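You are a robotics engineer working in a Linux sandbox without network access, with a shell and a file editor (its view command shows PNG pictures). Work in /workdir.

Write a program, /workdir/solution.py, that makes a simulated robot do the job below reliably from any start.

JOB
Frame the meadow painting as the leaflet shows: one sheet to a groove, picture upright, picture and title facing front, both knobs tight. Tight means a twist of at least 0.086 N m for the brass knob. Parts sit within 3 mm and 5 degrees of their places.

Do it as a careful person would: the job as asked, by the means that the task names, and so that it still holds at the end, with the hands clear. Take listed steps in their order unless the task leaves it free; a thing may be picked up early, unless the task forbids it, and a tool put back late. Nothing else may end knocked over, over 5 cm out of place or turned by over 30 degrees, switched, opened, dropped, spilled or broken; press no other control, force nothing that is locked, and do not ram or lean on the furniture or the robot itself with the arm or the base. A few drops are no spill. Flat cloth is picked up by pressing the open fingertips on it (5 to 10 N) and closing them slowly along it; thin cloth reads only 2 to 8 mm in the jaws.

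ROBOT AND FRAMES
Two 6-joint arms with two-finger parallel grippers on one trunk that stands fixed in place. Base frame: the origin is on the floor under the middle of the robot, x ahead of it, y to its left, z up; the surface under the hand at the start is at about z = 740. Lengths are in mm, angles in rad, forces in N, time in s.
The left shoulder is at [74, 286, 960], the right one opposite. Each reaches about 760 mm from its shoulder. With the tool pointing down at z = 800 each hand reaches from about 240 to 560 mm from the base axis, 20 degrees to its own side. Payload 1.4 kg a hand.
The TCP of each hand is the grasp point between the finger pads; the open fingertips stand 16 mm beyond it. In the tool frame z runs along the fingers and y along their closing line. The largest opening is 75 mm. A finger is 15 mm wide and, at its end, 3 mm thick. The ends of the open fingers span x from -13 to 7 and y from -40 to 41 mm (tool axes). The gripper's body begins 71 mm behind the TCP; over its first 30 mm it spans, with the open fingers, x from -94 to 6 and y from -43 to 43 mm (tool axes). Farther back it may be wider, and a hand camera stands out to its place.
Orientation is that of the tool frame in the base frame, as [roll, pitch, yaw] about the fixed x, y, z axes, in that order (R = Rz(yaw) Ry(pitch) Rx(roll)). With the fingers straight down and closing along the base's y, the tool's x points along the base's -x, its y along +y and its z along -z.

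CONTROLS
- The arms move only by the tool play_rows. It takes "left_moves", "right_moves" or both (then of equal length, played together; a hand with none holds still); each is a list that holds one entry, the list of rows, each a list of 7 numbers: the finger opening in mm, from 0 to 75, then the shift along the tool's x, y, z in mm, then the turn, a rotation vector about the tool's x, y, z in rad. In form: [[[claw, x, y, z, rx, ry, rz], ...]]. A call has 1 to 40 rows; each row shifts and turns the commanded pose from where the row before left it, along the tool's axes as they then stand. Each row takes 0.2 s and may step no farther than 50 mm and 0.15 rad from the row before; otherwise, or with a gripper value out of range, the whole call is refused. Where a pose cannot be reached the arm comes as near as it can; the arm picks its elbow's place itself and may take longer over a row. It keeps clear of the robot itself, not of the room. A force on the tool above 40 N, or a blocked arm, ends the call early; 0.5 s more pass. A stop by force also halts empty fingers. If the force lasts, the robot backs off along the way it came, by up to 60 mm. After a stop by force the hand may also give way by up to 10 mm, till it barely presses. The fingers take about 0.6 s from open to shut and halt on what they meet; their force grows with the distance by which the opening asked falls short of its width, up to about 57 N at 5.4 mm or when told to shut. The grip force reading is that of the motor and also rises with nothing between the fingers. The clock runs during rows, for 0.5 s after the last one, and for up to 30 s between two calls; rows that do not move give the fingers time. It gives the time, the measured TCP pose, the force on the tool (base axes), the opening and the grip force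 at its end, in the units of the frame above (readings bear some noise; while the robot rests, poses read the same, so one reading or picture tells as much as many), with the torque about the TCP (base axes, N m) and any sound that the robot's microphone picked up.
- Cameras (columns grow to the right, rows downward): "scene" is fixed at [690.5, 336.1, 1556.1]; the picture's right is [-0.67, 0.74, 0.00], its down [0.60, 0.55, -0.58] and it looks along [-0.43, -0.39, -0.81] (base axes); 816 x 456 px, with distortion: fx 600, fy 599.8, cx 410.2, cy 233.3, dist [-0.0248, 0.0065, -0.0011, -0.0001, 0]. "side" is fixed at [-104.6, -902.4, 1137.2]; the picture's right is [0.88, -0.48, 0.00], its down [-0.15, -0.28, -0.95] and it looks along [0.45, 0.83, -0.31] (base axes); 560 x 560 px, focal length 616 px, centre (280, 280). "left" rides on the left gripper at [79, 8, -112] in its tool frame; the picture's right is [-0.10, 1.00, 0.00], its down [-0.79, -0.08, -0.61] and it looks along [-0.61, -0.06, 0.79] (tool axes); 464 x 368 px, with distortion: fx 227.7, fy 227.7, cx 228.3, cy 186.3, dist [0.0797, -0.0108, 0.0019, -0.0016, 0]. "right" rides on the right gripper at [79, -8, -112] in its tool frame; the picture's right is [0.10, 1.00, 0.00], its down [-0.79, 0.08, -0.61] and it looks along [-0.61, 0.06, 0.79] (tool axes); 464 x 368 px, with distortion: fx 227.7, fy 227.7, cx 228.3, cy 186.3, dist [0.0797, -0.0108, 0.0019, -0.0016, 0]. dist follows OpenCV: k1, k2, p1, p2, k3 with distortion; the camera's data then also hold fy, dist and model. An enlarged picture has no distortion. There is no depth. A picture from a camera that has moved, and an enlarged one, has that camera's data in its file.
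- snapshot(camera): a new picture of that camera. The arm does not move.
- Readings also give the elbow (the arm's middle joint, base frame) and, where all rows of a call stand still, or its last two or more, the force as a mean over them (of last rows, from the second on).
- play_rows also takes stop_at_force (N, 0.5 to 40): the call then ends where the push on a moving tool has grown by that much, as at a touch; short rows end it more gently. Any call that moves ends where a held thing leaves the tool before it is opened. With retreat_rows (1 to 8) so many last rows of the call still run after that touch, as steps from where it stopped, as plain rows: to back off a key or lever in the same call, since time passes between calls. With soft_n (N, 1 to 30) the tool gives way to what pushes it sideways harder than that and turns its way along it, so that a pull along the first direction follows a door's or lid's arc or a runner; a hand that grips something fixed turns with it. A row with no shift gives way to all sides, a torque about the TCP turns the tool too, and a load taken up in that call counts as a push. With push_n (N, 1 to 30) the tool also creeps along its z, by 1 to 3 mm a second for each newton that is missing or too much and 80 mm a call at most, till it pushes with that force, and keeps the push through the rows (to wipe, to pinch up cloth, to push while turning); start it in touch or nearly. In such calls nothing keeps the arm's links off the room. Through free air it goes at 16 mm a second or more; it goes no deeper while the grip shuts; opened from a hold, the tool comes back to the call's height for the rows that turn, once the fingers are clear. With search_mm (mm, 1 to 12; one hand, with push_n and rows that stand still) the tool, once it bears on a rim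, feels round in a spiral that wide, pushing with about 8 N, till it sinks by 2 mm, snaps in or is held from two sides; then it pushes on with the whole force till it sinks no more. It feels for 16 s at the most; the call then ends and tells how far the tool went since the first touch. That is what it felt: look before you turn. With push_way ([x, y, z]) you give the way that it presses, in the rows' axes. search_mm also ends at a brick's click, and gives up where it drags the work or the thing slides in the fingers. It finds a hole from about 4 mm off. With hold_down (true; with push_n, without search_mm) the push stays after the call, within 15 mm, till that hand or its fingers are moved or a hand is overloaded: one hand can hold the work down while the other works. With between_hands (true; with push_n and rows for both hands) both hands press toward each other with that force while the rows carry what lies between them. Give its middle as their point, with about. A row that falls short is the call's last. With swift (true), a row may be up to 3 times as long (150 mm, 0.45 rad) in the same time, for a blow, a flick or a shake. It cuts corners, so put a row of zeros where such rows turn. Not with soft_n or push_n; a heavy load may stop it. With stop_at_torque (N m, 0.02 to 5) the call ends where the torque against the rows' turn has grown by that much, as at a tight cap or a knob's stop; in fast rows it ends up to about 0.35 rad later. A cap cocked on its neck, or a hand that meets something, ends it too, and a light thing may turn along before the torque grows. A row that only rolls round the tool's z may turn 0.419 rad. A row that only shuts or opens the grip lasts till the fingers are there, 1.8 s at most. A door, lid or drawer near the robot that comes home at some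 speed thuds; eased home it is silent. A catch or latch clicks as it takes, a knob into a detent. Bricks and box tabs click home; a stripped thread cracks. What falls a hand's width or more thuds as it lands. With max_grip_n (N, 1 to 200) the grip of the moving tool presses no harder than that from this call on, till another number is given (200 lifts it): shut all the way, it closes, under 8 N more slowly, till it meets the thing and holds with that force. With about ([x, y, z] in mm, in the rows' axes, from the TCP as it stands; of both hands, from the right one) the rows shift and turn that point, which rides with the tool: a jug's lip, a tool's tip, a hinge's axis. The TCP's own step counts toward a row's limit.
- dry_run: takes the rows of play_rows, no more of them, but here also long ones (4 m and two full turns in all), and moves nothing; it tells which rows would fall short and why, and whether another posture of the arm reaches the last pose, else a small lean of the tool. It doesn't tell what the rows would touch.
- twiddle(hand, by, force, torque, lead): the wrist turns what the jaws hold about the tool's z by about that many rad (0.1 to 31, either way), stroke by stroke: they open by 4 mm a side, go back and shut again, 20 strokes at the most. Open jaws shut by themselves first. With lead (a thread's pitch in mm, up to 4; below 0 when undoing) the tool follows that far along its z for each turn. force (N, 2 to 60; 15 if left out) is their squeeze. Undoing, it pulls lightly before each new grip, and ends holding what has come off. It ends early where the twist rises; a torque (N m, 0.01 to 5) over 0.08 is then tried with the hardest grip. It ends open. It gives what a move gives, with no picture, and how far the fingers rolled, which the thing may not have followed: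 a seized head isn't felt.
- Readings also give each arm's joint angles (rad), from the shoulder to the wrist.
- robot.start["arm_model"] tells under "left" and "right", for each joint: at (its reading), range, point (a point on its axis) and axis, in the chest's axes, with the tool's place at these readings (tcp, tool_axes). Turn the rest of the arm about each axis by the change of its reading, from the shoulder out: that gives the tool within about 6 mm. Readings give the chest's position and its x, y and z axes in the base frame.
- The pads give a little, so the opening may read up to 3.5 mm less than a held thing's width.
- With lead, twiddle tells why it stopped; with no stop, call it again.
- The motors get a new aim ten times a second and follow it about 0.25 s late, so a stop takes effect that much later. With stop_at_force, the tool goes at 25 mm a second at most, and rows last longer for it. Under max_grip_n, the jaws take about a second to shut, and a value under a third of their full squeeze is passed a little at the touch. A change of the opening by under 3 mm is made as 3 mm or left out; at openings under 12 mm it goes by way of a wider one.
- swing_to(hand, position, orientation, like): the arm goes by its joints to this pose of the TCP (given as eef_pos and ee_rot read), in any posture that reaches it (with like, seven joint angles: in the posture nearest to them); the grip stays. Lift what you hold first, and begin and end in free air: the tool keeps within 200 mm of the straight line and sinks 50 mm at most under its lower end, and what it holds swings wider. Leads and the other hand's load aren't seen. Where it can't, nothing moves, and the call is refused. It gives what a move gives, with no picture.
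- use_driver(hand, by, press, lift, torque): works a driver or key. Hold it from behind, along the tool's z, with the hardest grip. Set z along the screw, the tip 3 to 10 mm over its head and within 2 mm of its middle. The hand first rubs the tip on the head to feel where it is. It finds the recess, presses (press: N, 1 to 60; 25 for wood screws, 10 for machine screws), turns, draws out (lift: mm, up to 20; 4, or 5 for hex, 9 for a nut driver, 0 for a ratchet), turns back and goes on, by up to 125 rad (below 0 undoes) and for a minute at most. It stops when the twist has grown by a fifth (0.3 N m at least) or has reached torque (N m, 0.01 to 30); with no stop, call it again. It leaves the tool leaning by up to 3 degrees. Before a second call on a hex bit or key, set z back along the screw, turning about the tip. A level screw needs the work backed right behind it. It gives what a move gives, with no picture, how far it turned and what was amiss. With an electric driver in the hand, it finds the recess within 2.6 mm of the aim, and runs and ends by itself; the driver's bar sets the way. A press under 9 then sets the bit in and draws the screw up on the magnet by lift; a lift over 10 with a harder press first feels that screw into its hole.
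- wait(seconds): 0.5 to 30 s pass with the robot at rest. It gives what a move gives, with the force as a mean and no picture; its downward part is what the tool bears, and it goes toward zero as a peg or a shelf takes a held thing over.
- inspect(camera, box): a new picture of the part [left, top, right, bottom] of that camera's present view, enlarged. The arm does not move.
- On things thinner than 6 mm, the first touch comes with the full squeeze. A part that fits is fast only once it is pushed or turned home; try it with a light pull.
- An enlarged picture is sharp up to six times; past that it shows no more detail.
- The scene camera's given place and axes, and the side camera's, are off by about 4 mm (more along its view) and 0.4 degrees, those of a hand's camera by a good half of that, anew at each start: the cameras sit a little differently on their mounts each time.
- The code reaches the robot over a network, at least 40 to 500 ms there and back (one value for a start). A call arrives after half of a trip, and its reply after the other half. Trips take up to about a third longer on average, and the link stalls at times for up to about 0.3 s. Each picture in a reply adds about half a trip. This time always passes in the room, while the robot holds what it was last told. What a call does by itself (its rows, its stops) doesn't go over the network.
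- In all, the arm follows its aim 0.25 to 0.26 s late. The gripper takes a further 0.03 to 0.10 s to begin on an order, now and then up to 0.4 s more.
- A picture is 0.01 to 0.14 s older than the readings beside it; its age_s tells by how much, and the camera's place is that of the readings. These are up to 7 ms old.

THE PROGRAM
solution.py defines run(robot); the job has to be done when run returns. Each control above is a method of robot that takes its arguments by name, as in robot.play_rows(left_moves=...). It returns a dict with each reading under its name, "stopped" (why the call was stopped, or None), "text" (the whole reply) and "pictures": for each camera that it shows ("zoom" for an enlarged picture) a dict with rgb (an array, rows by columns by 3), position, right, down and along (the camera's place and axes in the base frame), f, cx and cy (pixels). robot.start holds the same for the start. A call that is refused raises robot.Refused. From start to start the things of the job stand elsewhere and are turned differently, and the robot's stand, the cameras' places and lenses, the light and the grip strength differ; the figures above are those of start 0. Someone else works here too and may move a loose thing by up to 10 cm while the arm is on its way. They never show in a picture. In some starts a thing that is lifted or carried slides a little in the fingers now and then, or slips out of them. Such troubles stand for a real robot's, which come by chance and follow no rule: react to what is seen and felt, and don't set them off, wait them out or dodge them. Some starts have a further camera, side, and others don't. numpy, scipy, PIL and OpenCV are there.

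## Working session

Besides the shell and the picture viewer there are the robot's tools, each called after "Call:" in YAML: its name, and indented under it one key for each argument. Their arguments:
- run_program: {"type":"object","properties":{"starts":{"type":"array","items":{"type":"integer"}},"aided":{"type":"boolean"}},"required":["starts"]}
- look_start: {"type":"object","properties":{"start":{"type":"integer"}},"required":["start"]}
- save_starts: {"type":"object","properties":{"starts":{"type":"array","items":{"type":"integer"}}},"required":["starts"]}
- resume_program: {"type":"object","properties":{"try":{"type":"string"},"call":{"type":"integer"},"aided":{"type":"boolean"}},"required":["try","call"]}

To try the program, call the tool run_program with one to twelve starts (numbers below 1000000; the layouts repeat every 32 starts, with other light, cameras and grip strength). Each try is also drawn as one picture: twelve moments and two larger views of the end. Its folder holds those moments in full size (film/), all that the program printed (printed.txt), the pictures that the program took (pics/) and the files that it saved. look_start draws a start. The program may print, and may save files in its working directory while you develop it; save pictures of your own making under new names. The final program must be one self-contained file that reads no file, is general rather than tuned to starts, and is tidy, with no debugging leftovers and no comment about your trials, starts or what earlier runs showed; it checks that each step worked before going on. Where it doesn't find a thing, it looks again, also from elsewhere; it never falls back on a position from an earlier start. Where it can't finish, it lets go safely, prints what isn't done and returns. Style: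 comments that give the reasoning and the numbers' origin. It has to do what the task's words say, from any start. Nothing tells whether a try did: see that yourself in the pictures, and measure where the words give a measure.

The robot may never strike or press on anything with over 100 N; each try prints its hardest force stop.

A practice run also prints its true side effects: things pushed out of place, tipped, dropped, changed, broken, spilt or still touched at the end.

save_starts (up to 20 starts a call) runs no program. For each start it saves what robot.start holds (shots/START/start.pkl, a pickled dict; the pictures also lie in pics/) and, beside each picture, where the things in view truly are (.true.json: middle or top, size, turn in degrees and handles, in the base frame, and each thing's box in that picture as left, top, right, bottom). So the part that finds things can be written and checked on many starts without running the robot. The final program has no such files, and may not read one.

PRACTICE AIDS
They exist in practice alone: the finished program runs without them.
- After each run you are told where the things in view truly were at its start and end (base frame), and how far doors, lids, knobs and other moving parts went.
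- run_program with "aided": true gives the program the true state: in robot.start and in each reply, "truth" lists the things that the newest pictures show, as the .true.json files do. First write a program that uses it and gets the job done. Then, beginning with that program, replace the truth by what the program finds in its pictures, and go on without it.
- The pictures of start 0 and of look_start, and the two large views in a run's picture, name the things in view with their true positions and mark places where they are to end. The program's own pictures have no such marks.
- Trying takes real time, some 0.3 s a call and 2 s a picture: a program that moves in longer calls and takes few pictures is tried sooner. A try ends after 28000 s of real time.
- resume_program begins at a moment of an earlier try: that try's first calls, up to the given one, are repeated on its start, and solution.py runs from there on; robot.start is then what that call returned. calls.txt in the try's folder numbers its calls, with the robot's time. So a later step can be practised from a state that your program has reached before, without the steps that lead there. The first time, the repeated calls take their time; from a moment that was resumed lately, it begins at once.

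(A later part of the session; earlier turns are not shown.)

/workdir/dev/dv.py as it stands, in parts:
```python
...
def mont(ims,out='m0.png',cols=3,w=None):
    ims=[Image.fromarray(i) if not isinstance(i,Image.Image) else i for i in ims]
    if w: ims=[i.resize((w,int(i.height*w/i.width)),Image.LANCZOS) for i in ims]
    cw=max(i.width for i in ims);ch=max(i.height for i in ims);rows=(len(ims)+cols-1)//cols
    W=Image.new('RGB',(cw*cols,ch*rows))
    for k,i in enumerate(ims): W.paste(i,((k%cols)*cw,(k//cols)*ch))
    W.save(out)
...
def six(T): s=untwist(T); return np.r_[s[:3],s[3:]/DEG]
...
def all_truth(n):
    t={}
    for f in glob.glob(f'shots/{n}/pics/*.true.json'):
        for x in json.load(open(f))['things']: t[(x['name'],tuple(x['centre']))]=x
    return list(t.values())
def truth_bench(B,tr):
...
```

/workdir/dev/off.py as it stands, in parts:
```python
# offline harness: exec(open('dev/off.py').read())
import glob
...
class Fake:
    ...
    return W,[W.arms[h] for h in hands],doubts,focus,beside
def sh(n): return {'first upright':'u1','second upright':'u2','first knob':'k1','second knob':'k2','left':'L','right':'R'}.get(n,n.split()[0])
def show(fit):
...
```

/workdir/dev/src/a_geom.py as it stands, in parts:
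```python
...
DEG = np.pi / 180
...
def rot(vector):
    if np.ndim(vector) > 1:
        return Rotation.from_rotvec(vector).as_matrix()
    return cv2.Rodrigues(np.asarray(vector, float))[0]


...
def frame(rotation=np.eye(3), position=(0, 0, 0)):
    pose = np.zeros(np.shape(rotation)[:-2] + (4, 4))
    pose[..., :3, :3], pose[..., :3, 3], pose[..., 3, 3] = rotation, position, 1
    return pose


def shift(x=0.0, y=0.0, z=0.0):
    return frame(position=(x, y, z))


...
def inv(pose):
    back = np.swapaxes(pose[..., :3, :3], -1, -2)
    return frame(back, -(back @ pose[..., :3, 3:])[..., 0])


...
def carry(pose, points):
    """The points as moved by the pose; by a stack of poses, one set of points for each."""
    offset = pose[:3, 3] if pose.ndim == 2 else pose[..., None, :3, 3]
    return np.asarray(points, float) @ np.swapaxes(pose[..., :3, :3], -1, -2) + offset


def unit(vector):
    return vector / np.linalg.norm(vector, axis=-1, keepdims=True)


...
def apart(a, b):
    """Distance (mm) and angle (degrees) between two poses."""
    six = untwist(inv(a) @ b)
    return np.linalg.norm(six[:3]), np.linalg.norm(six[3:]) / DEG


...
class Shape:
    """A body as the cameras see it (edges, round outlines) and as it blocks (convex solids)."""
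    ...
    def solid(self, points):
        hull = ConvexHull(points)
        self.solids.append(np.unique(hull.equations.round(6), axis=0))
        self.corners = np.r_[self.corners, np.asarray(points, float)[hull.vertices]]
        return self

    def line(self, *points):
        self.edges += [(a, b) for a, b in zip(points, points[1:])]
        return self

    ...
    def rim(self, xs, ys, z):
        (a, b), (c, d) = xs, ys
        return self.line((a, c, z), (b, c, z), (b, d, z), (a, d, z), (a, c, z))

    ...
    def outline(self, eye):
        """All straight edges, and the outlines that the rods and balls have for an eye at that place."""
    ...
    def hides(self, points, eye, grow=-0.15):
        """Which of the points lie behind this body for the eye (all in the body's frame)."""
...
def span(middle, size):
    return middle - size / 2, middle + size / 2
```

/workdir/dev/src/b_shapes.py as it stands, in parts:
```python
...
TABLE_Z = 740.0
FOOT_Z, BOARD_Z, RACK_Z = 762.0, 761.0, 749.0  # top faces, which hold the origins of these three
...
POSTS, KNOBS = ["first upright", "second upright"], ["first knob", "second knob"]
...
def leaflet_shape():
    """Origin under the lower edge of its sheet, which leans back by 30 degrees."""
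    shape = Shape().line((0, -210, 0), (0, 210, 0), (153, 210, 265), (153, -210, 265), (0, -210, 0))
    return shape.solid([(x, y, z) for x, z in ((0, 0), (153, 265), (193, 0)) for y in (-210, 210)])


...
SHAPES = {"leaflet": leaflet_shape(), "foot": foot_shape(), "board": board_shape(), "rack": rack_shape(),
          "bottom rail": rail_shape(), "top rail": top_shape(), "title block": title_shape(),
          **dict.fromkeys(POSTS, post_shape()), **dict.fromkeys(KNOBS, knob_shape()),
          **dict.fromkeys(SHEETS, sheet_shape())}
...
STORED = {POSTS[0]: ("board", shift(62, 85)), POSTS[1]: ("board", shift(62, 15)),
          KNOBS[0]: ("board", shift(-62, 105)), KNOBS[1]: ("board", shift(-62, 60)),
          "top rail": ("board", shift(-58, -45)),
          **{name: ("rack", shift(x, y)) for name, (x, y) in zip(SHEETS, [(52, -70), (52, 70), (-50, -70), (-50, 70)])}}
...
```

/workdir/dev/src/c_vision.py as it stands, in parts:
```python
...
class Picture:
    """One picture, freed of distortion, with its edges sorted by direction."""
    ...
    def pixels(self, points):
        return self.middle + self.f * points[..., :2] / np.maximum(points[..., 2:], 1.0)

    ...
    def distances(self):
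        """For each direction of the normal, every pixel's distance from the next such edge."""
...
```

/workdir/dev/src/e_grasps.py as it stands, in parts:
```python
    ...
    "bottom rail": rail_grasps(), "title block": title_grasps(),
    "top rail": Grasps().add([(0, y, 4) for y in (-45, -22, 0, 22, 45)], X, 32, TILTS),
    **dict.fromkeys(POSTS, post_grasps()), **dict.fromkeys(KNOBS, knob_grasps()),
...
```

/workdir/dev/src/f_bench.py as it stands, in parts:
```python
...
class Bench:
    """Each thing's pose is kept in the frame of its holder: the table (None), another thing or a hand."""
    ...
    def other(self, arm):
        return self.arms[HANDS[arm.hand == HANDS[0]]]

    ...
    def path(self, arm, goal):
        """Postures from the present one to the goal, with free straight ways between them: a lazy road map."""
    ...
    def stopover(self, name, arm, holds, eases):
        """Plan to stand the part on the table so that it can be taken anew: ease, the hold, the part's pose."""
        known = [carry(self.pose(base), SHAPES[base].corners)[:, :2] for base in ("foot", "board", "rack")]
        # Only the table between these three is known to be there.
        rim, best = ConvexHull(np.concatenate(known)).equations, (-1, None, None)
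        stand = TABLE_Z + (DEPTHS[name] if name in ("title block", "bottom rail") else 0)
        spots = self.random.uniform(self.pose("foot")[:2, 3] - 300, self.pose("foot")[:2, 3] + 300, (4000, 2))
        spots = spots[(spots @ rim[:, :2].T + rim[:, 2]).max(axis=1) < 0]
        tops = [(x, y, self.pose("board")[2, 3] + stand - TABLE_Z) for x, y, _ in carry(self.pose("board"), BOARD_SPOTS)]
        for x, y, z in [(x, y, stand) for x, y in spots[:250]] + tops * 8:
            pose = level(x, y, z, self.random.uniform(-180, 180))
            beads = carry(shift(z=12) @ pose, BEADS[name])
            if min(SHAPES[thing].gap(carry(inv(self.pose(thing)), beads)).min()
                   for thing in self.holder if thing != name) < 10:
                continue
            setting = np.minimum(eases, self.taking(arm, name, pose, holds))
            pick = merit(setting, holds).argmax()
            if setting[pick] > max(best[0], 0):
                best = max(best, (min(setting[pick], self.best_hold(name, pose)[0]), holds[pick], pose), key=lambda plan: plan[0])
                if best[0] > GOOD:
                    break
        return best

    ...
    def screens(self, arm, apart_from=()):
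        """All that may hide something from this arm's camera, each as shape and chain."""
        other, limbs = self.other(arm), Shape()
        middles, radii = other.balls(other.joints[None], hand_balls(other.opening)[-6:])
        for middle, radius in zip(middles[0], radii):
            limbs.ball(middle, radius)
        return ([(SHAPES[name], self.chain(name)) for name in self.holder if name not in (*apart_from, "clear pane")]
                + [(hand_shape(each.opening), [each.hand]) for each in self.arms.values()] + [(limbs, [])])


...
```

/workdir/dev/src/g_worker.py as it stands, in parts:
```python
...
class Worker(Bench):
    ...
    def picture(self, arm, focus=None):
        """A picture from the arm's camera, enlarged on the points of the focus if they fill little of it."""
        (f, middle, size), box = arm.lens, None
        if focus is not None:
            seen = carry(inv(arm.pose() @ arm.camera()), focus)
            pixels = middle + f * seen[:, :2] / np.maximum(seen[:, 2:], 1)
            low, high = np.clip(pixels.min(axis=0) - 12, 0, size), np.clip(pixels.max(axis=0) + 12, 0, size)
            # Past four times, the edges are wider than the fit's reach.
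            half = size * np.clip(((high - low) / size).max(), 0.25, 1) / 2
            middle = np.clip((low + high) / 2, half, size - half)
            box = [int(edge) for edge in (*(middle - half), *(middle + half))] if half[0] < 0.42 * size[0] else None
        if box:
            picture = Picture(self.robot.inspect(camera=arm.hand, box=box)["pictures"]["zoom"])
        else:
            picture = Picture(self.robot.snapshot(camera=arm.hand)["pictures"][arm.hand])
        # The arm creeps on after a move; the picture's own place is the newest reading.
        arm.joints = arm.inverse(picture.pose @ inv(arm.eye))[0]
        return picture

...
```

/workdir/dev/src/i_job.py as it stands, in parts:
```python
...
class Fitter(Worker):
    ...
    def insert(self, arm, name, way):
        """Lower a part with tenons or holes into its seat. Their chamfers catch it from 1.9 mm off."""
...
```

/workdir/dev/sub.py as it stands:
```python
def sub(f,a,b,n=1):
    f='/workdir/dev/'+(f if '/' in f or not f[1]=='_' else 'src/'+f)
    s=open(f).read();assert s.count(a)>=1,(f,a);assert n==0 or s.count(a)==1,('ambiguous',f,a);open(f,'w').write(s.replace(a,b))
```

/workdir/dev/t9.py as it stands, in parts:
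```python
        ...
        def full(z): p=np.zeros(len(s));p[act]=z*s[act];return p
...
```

View /workdir/m0.png

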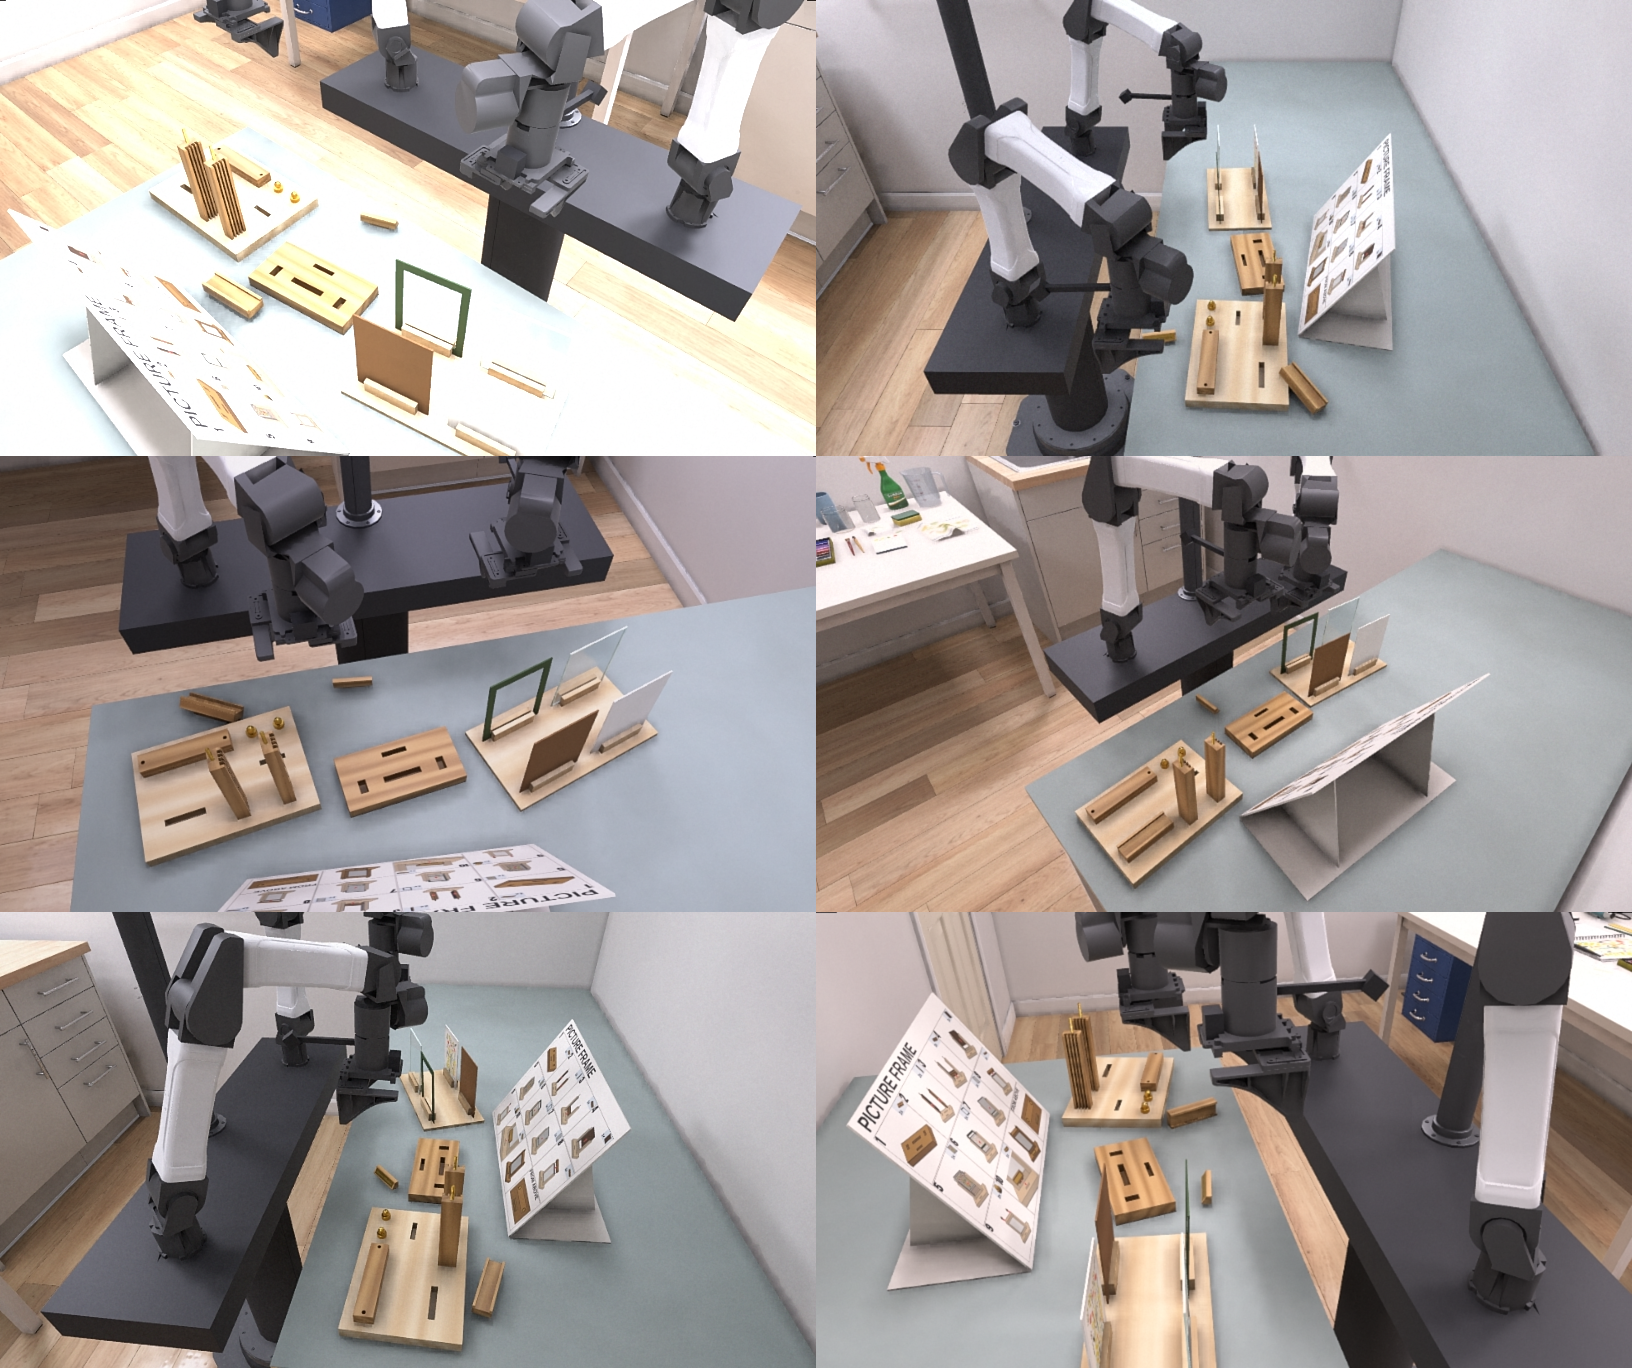

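```bash
cd /workdir
cat > dev/src/c_zscan.py <<'E'


# ---------------------------------------------------------------------------
# Seeking a body that may be anywhere
# ---------------------------------------------------------------------------

SIGHTS = unit(np.random.default_rng(0).standard_normal((400, 3)))  # about 10 degrees apart


@functools.lru_cache(maxsize=None)
def sketches(shape, count=72):
    """For each of the sights, points spread over the edges that show from there, and those edges' directions."""
    random, found = np.random.default_rng(0), []
    for sight in SIGHTS:
        eye = shape.corners.mean(axis=0) + 700 * sight
        edges = shape.outline(eye)
        ways = edges[:, 1] - edges[:, 0]
        ends = np.r_[0, np.linalg.norm(np.cross(ways, sight), axis=1).cumsum()]
        part, edge = np.modf(np.interp(np.linspace(0, ends[-1], 6 * count + 2)[1:-1], ends, np.arange(len(ends))))
        points, ways = edges[edge.astype(int), 0] + part[:, None] * ways[edge.astype(int)], ways[edge.astype(int)]
        shown = np.r_[np.flatnonzero(~shape.hides(points, eye)), 0]
        pick = random.permutation(shown[np.linspace(0, len(shown) - 1, count, endpoint=False).astype(int)])
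        found.append(np.r_[points[pick], unit(ways[pick])])
    return np.array(found, np.float32).reshape(len(SIGHTS), 2, count, 3)


@functools.lru_cache(maxsize=None)
def rests(shape):
    """The poses in which a body lies still on level ground, with its middle over the origin."""
    hull, middle, found = ConvexHull(shape.corners), (shape.corners.min(axis=0) + shape.corners.max(axis=0)) / 2, []
    for plane in np.unique(hull.equations.round(3), axis=0):
        down = unit(plane[:3] + 1e-6)
        pose = frame(rot(unit(np.cross(down, -Z)) * np.arccos(-down[2]))) @ shift(*-middle)
        corners = carry(pose, shape.corners)
        base = corners[corners[:, 2] < corners[:, 2].min() + 0.1, :2]
        # It tips over if its middle is not well above that face, or is high above a small one.
        if ConvexHull(base, qhull_options="QJ").equations[:, 2].max() < 0.2 * corners[:, 2].min():
            found.append(shift(z=-corners[:, 2].min()) @ pose)
    return np.array(found)


def likeness(picture, camera, shape, poses, blur, count=None):
    """For each pose, the share of the body's edges that have one of the picture's within about `blur` mm."""
    if len(poses) > 4000:
        return np.concatenate([likeness(picture, camera, shape, part, blur, count)
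                               for part in np.array_split(poses, len(poses) // 3000 + 1)])
    seen = (inv(camera) @ poses).astype(np.float32)
    middles = carry(seen, [shape.corners.mean(axis=0)])
    sketch = sketches(shape)[((-middles @ seen[:, :3, :3])[:, 0] @ SIGHTS.T).argmax(axis=1), :, :count]
    turned = np.ascontiguousarray(np.moveaxis(sketch @ np.swapaxes(seen[:, None, :3, :3], -1, -2), (1, 3), (0, 1)))
    (x, y, z), (dx, dy, dz) = turned[0] + seen[:, :3, 3].T[..., None], turned[1]
    z = np.maximum(z, 1)
    bins = np.round(np.arctan2(x * dz - z * dx, z * dy - y * dz) / np.pi * Picture.BINS).astype(int) % Picture.BINS
    u, v = (np.clip(w / z * float(picture.f) + float(picture.middle[k]) + 1.5, 0, picture.size[k] + 1).astype(int)
            for k, w in enumerate((x, y)))
    far = picture.distances()[bins, v, u]
    width = np.maximum(blur * picture.f / np.maximum(middles[..., 2], 1), 1.2).astype(np.float32)
    return np.where(far == 255, 0.2, 1 / (1 + (far / width) ** 2)).mean(axis=1)


def scan(picture, camera, shape, guesses, step, keep=4):
    """The most likely places of a body, best first, from guesses about `step` mm apart. It is kept at their heights."""
    random, middle = np.random.default_rng(0), shape.corners.mean(axis=0)
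    radius = np.linalg.norm(shape.corners - middle, axis=1).max()
    poses = guesses[np.argsort(-likeness(picture, camera, shape, guesses, 0.7 * step, 20))[:6000]]
    for blur, rivals in zip(step * np.array([0.7, 0.5, 0.35, 0.22, 0.14]), (150, 80, 40, 20, keep)):
        poses = poses[np.argsort(-likeness(picture, camera, shape, poses, blur))]
        # Guesses that are nearly alike count once, so that rival solutions stay alive.
        marks, best = carry(poses, middle + radius * np.eye(3)).reshape(-1, 9), []
        left = np.arange(len(poses))
        while len(left) and len(best) < rivals:
            best.append(poses[left[0]])
            left = left[np.abs(marks[left] - marks[left[0]]).max(axis=1) > 1.5 * step]
        poses = np.repeat(best, 6000 // len(best), axis=0)
        noise = random.standard_normal((len(poses), 3)) * blur * random.uniform(0, 1.2, (len(poses), 1))
        pivots = carry(poses, [middle])[:, 0]
        turns = rot(noise[:, 2:] * Z / radius * 1.5)
        poses = frame(turns, pivots + noise * (1, 1, 0) - np.einsum("nij,nj->ni", turns, pivots)) @ poses
    return best
E
mv dev/src/c_zscan.py dev/src/c_wscan.py
cat > dev/t19.py <<'E'
exec(open('dev/off.py').read())
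for n in ('title block','bottom rail','top rail','first upright','first knob','clear pane'): print(n,[tuple(six(r).round().astype(int).tolist()[2:]) for r in rests(SHAPES[n])])
def grid(xs,ys,step,yaws,z):
    g=np.array(list(itertools.product(np.arange(*xs,step),np.arange(*ys,step),yaws)))
    return frame(rot(g[:,2:]*DEG*Z),np.c_[g[:,:2],np.full(len(g),z)])
for n in map(int,sys.argv[1:]):
    R=Fake(n);B=truth_bench(Bench(R.start),all_truth(n));out=[]
    for cam in('scene','side'):
        if cam not in R.start['pictures']: continue
        p=Picture(R.start['pictures'][cam]);t=time.time();row=[]
        for name,z in(('foot',FOOT_Z),('board',BOARD_Z),('rack',RACK_Z),('leaflet',TABLE_Z)):
            G=grid((250,800),(-650,600),14,np.arange(-42,43,6),z)
            c=scan(p,p.pose,SHAPES[name],G,14);l=likeness(p,p.pose,SHAPES[name],np.array(c),2)
            ok=[apart(x,B.pose(name))[0]<22 and apart(x,B.pose(name))[1]<5 for x in c]
            row.append(f"{name[0]}:{ok.index(True) if any(ok) else '-'} {l[0]:.2f}/{l[1]:.2f}")
        out.append(' '.join(row))
    print(n,' | '.join(out),f'{time.time()-t:.1f}s')
E
python dev/t19.py $(seq 0 19)
```

```text
title block [(8, 0, -120, 0), (8, 0, 0, 0), (8, 0, 90, 0)]
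bottom rail [(16, 0, -90, 0), (10, 0, -39, 0), (10, 0, 0, 0), (20, -127, 127, 0), (10, 0, 39, 0), (16, 0, 90, 0)]
top rail [(16, 0, -90, 0), (0, 0, 0, 0), (20, -127, 127, 0), (16, 0, 90, 0)]
first upright [(16, 0, -90, 0), (7, 90, 0, 0), (13, -90, 0, 0), (16, 0, 90, 0)]
first knob [(-1, 0, 0, 0)]
clear pane [(1, 0, -90, 0), (1, 0, 90, 0)]
0 f:0 0.83/0.53 b:0 0.75/0.56 r:0 0.70/0.53 l:0 0.79/0.66 | f:0 0.81/0.54 b:0 0.77/0.51 r:0 0.57/0.44 l:0 0.65/0.52 1.0s
1 f:0 0.74/0.49 b:0 0.76/0.58 r:0 0.58/0.50 l:3 0.83/0.81 | f:0 0.86/0.61 b:0 0.81/0.61 r:0 0.56/0.46 l:0 0.78/0.53 1.3s
2 f:0 0.86/0.55 b:0 0.63/0.44 r:0 0.50/0.42 l:- 0.66/0.65 | f:0 0.86/0.57 b:0 0.80/0.55 r:0 0.47/0.45 l:- 0.79/0.59 1.1s
3 f:0 0.62/0.50 b:0 0.66/0.55 r:0 0.65/0.52 l:- 0.84/0.63 | f:0 0.72/0.56 b:0 0.61/0.49 r:0 0.69/0.54 l:- 0.63/0.55 1.1s
4 f:0 0.86/0.55 b:0 0.86/0.50 r:0 0.64/0.50 l:3 0.98/0.95 | f:0 0.81/0.61 b:0 0.72/0.51 r:- 0.48/0.46 l:0 0.73/0.53 1.2s
5 f:0 0.63/0.46 b:0 0.57/0.53 r:0 0.55/0.47 l:- 0.83/0.58 | f:0 0.61/0.55 b:0 0.76/0.53 r:3 0.44/0.44 l:- 0.76/0.51 1.2s
6 f:0 0.61/0.50 b:0 0.74/0.52 r:1 0.49/0.48 l:0 0.56/0.48 | f:0 0.69/0.48 b:0 0.82/0.56 r:0 0.62/0.54 l:0 0.72/0.52 1.1s
7 f:0 0.83/0.57 b:0 0.87/0.59 r:0 0.59/0.49 l:0 0.66/0.61 | f:0 0.79/0.55 b:- 0.58/0.52 r:0 0.63/0.46 l:0 0.72/0.57 1.2s
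8 f:0 0.90/0.60 b:0 0.81/0.51 r:0 0.64/0.51 l:0 0.76/0.72 | f:0 0.73/0.58 b:- 0.54/0.53 r:0 0.44/0.42 l:0 0.72/0.47 1.2s
9 f:0 0.88/0.55 b:0 0.84/0.52 r:0 0.58/0.50 l:- 0.90/0.86 | f:0 0.60/0.53 b:0 0.71/0.70 r:0 0.57/0.48 l:- 0.76/0.61 1.1s
10 f:0 0.84/0.55 b:0 0.86/0.59 r:0 0.64/0.51 l:- 0.97/0.96 | f:- 0.51/0.48 b:0 0.78/0.50 r:- 0.44/0.43 l:0 0.73/0.57 1.2s
11 f:0 0.85/0.57 b:0 0.87/0.53 r:0 0.64/0.52 l:- 0.96/0.95 | f:0 0.80/0.61 b:0 0.77/0.59 r:- 0.56/0.49 l:0 0.82/0.56 1.1s
12 f:0 0.87/0.61 b:0 0.77/0.63 r:0 0.54/0.47 l:1 0.80/0.77 | f:0 0.71/0.62 b:0 0.72/0.59 r:3 0.54/0.53 l:0 0.71/0.58 1.1s
13 f:0 0.75/0.61 b:0 0.77/0.56 r:0 0.49/0.48 l:0 0.89/0.63 | f:0 0.75/0.59 b:0 0.71/0.47 r:0 0.58/0.46 l:3 0.78/0.77 1.2s
14 f:0 0.69/0.50 b:0 0.80/0.51 r:0 0.57/0.46 l:0 0.85/0.62 | f:0 0.61/0.57 b:- 0.53/0.48 r:1 0.43/0.42 l:0 0.68/0.51 1.1s
15 f:0 0.81/0.54 b:0 0.73/0.56 r:0 0.65/0.50 l:0 0.84/0.82 | f:0 0.64/0.49 b:- 0.50/0.47 r:- 0.45/0.43 l:- 0.39/0.37 1.1s
16 f:0 0.66/0.53 b:0 0.73/0.51 r:- 0.45/0.45 l:- 0.81/0.72 | f:0 0.90/0.59 b:0 0.91/0.56 r:0 0.72/0.57 l:- 0.72/0.55 1.2s
17 f:0 0.87/0.55 b:0 0.83/0.52 r:0 0.59/0.48 l:- 0.98/0.97 | f:0 0.78/0.59 b:0 0.74/0.64 r:- 0.52/0.48 l:0 0.76/0.56 1.1s
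18 f:0 0.87/0.53 b:0 0.83/0.54 r:0 0.52/0.46 l:0 0.77/0.62 | f:0 0.82/0.56 b:0 0.75/0.54 r:0 0.59/0.49 l:0 0.82/0.56 1.1s
19 f:0 0.76/0.48 b:0 0.72/0.53 r:0 0.53/0.52 l:0 0.91/0.64 | f:- 0.54/0.51 b:0 0.77/0.50 r:0 0.48/0.48 l:0 0.73/0.52 1.2s
```

```bash
cd /workdir; cat > dev/t20.py <<'E'
exec(open('dev/off.py').read())
ims=[]
S=leaflet_shape()
S.rim((0,193),(-210,210),0.5)
for y in(-130,130): S.line((0,y,0),(150,y,0),(115,y,199))
for n in (12,19,14,6):
    R=Fake(n);T=all_truth(n);B=truth_bench(Bench(R.start),T);print([t for t in T if 'leaf' in t['name']][:1])
    p=Picture(R.start['pictures']['scene']);im=cv2.resize(p.rgb,None,fx=2,fy=2,interpolation=cv2.INTER_CUBIC)
    E=p.pixels(carry(inv(p.pose)@B.pose('leaflet'),S.outline(np.zeros(3))))*2+.5
    for a,b in E: cv2.line(im,tuple(a.astype(int)),tuple(b.astype(int)),(255,0,0),1)
    lo=np.maximum(E.reshape(-1,2).min(0).astype(int)-30,0);ims.append(im[lo[1]:lo[1]+620,lo[0]:lo[0]+700])
mont(ims,cols=2)
print([n for n in range(20) if not any('leaf' in t['name'] for t in all_truth(n))])
E
python dev/t20.py
```

```text
[{'name': 'frame leaflet', 'centre': [627.0, -142.0, 873.0], 'size': [420.0, 193.0, 265.0], 'yaw': -97.0, 'tilt': 0, 'foot_top_z': [740.0, 1005.0], 'box': [13, 222, 279, 384]}]
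[{'name': 'frame leaflet', 'centre': [691.0, -155.0, 873.0], 'size': [420.0, 193.0, 265.0], 'yaw': -91.0, 'tilt': 0, 'foot_top_z': [740.0, 1005.0], 'box': [21, 235, 234, 383]}]
[{'name': 'frame leaflet', 'centre': [676.0, 72.0, 873.0], 'size': [420.0, 193.0, 265.0], 'yaw': -89.0, 'tilt': 0, 'foot_top_z': [740.0, 1005.0], 'box': [67, 210, 279, 381]}]
[{'name': 'frame leaflet', 'centre': [642.0, -148.0, 873.0], 'size': [420.0, 193.0, 265.0], 'yaw': -92.0, 'tilt': 0, 'foot_top_z': [740.0, 1005.0], 'box': [29, 218, 257, 383]}]
[2, 3, 5, 9, 16]
```

View /workdir/m0.png

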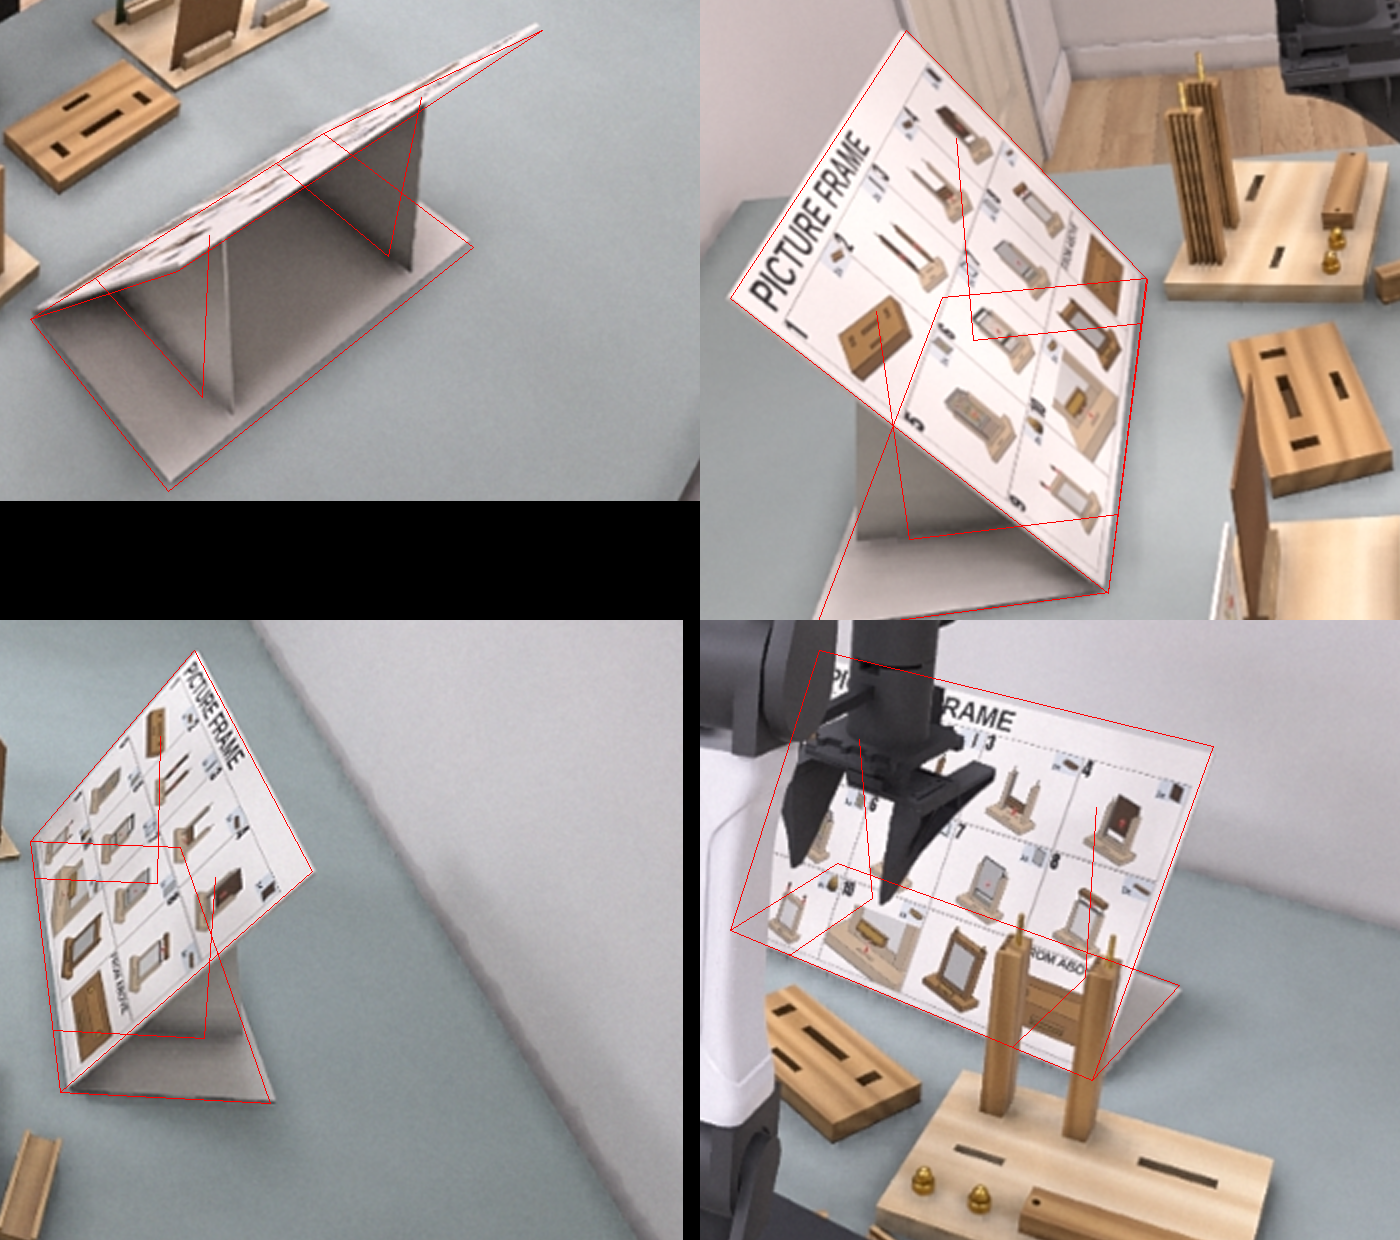

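```bash
cd /workdir; python - <<'E'
import sys;sys.path.insert(0,'dev')
from sub import sub
sub('b_shapes.py','''    """Origin under the lower edge of its sheet, which leans back by 30 degrees."""
    shape = Shape().line((0, -210, 0), (0, 210, 0), (153, 210, 265), (153, -210, 265), (0, -210, 0))
    return shape.solid([(x, y, z) for x, z in ((0, 0), (153, 265), (193, 0)) for y in (-210, 210)])
''','''    """Origin under the lower edge of its sheet, which leans back by 30 degrees on a stand with two ribs."""
    shape = Shape().line((0, -210, 1), (153, -210, 265), (153, 210, 265), (0, 210, 1)).rim((0, 193), (-210, 210), 1)
    shape.solid([(x + back, y, z) for x, z in ((0, 0), (153, 265)) for y in (-210, 210) for back in (0, 2)])
    for rib in (-126, 126):
        shape.line((5, rib, 1), (183, rib, 1), (123, rib, 210))
        shape.solid([(x, y, z) for x, z in ((2, 0), (183, 0), (123, 210)) for y in span(rib, 2)])
    return shape
''')
sub('a_geom.py','''    def line(self, *points):''','''    def join(self, other, pose):
        """Take in the straight edges and the solids of another body that has this pose."""
        self.edges += list(carry(pose, other.edges))
        self.solids += [planes @ inv(pose) for planes in other.solids]
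        self.corners = np.r_[self.corners, carry(pose, other.corners)]
        return self

    def line(self, *points):''')
sub('c_wscan.py','''def scan(picture, camera, shape, guesses, step, keep=4):
    """The most likely places of a body, best first, from guesses about `step` mm apart. It is kept at their heights."""
''','''def scan(pictures, shape, guesses, step, keep=4):
    """The most likely places of a body, best first, from guesses about `step` mm apart. It is kept at their heights."""
    def ranked(poses, *how):
        return poses[np.argsort(-sum(likeness(picture, shape, poses, *how) for picture in pictures))]

''')
sub('c_wscan.py','''guesses[np.argsort(-likeness(picture, camera, shape, guesses, 0.7 * step, 20))[:6000]]''','''ranked(guesses, 0.7 * step, 20)[:6000]''')
sub('c_wscan.py','''poses[np.argsort(-likeness(picture, camera, shape, poses, blur))]''','''ranked(poses, blur)''')
sub('c_wscan.py','''def likeness(picture, camera, shape''','''def likeness(picture, shape''')
sub('c_wscan.py','''likeness(picture, camera, shape, part''','''likeness(picture, shape, part''')
sub('c_wscan.py','''inv(camera) @ poses''','''inv(picture.pose) @ poses''')
E
cat > dev/t19.py <<'E'
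exec(open('dev/off.py').read())
def grid(xs,ys,step,yaws,z):
    g=np.array(list(itertools.product(np.arange(*xs,step),np.arange(*ys,step),yaws)))
    return frame(rot(g[:,2:]*DEG*Z),np.c_[g[:,:2],np.full(len(g),z)])
S={}
for b in('foot','board','rack','leaflet'):
    S[b]=Shape().join(SHAPES[b],np.eye(4))
    for n,(h,T) in STORED.items():
        if h==b and n not in KNOBS+['clear pane']: S[b].join(SHAPES[n],T)
for n in map(int,sys.argv[1:]):
    R=Fake(n);T=all_truth(n);B=truth_bench(Bench(R.start),T);out=[]
    P=[Picture(R.start['pictures'][cam]) for cam in('scene','side') if cam in R.start['pictures']]
    for ps in (P[:1],P):
        t=time.time();row=[]
        for name,z in(('foot',FOOT_Z),('board',BOARD_Z),('rack',RACK_Z),('leaflet',TABLE_Z)):
            G=grid((250,800),(-650,600),14,np.arange(-42,43,6),z)
            c=scan(ps,S[name],G,14);l=np.mean([likeness(p,S[name],np.array(c),3) for p in ps],0)
            ok=[apart(x,B.pose(name))[0]<22 and apart(x,B.pose(name))[1]<5 for x in c]
            if name=='leaflet' and not any('leaf' in t['name'] for t in T): row.append(f"l?{six(inv(B.pose('foot'))@c[0])[[0,1,5]].round()} {l[0]:.2f}/{l[1]:.2f}");continue
            row.append(f"{name[0]}:{ok.index(True) if any(ok) else '-'} {l[0]:.2f}/{l[1]:.2f}")
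        out.append(' '.join(row))
    print(n,' | '.join(out),f'{time.time()-t:.1f}s')
E
python dev/t19.py $(seq 0 19)
```

```text
0 f:0 0.88/0.58 b:0 0.84/0.71 r:0 0.78/0.58 l:0 0.78/0.53 | f:0 0.67/0.58 b:0 0.73/0.61 r:0 0.67/0.57 l:0 0.73/0.45 1.9s
1 f:0 0.79/0.51 b:0 0.76/0.66 r:0 0.67/0.50 l:0 0.74/0.61 | f:0 0.72/0.59 b:0 0.78/0.63 r:0 0.60/0.48 l:0 0.75/0.51 1.8s
2 f:0 0.91/0.59 b:0 0.77/0.67 r:0 0.56/0.47 l?[151.  10. -12.] 0.54/0.47 | f:0 0.81/0.57 b:0 0.68/0.60 r:0 0.54/0.43 l?[155.  10. -12.] 0.61/0.43 2.0s
3 f:0 0.63/0.51 b:0 0.69/0.57 r:0 0.62/0.58 l?[116. -27. -19.] 0.86/0.59 | f:0 0.67/0.50 b:0 0.69/0.63 r:0 0.67/0.60 l?[115. -28. -19.] 0.65/0.53 1.7s
4 f:0 0.90/0.58 b:0 0.83/0.69 r:0 0.78/0.60 l:0 0.73/0.54 | f:0 0.81/0.54 b:0 0.70/0.59 r:0 0.61/0.45 l:0 0.75/0.52 1.9s
5 f:0 0.72/0.52 b:0 0.62/0.55 r:0 0.66/0.59 l?[144.  51.   3.] 0.81/0.65 | f:0 0.60/0.51 b:0 0.60/0.56 r:0 0.55/0.47 l?[136.  54.   2.] 0.63/0.60 1.7s
6 f:0 0.67/0.56 b:0 0.82/0.65 r:0 0.54/0.53 l:0 0.60/0.53 | f:0 0.58/0.53 b:0 0.69/0.59 r:0 0.51/0.43 l:0 0.55/0.45 1.7s
7 f:0 0.88/0.61 b:0 0.73/0.59 r:0 0.80/0.57 l:0 0.54/0.46 | f:0 0.73/0.54 b:0 0.57/0.53 r:0 0.63/0.51 l:0 0.64/0.52 1.7s
8 f:0 0.94/0.65 b:0 0.82/0.68 r:0 0.81/0.62 l:0 0.75/0.53 | f:0 0.73/0.54 b:0 0.47/0.43 r:0 0.59/0.48 l:0 0.62/0.53 1.6s
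9 f:0 0.91/0.59 b:0 0.73/0.67 r:0 0.79/0.55 l?[151.   3.  10.] 0.64/0.52 | f:0 0.74/0.52 b:0 0.70/0.63 r:0 0.72/0.53 l?[152.   6.  10.] 0.61/0.56 1.7s
10 f:0 0.91/0.60 b:0 0.88/0.65 r:0 0.79/0.58 l:- 0.49/0.48 | f:0 0.65/0.49 b:0 0.75/0.62 r:0 0.55/0.44 l:0 0.60/0.45 1.6s
11 f:0 0.90/0.62 b:0 0.68/0.58 r:0 0.81/0.57 l:0 0.65/0.48 | f:0 0.75/0.57 b:0 0.63/0.56 r:0 0.53/0.38 l:0 0.71/0.49 1.8s
12 f:0 0.87/0.62 b:0 0.81/0.58 r:0 0.73/0.53 l:0 0.84/0.58 | f:0 0.62/0.52 b:0 0.67/0.57 r:0 0.56/0.47 l:0 0.63/0.50 1.5s
13 f:0 0.75/0.61 b:0 0.77/0.61 r:0 0.64/0.52 l:0 0.89/0.57 | f:0 0.69/0.61 b:0 0.69/0.59 r:0 0.54/0.46 l:0 0.66/0.53 1.7s
14 f:0 0.72/0.54 b:0 0.83/0.59 r:0 0.64/0.49 l:0 0.89/0.58 | f:0 0.68/0.55 b:0 0.61/0.44 r:0 0.56/0.42 l:0 0.80/0.51 1.7s
15 f:0 0.85/0.58 b:0 0.81/0.68 r:0 0.72/0.52 l:0 0.84/0.56 | f:0 0.64/0.55 b:0 0.50/0.47 r:0 0.47/0.36 l:0 0.48/0.41 1.6s
16 f:0 0.67/0.58 b:0 0.85/0.63 r:0 0.47/0.47 l?[152.  18.   3.] 0.87/0.65 | f:0 0.66/0.50 b:0 0.65/0.58 r:0 0.52/0.45 l?[142.  10.   3.] 0.63/0.49 1.5s
17 f:0 0.90/0.59 b:0 0.78/0.68 r:0 0.83/0.55 l:0 0.67/0.51 | f:0 0.71/0.57 b:0 0.61/0.61 r:0 0.60/0.45 l:0 0.63/0.52 1.5s
18 f:0 0.91/0.57 b:0 0.74/0.69 r:0 0.73/0.54 l:0 0.72/0.52 | f:0 0.86/0.56 b:0 0.70/0.62 r:0 0.64/0.49 l:0 0.77/0.55 1.8s
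19 f:0 0.83/0.55 b:0 0.70/0.61 r:0 0.62/0.61 l:0 0.91/0.56 | f:0 0.61/0.43 b:0 0.73/0.63 r:0 0.53/0.48 l:0 0.78/0.55 1.7s
```

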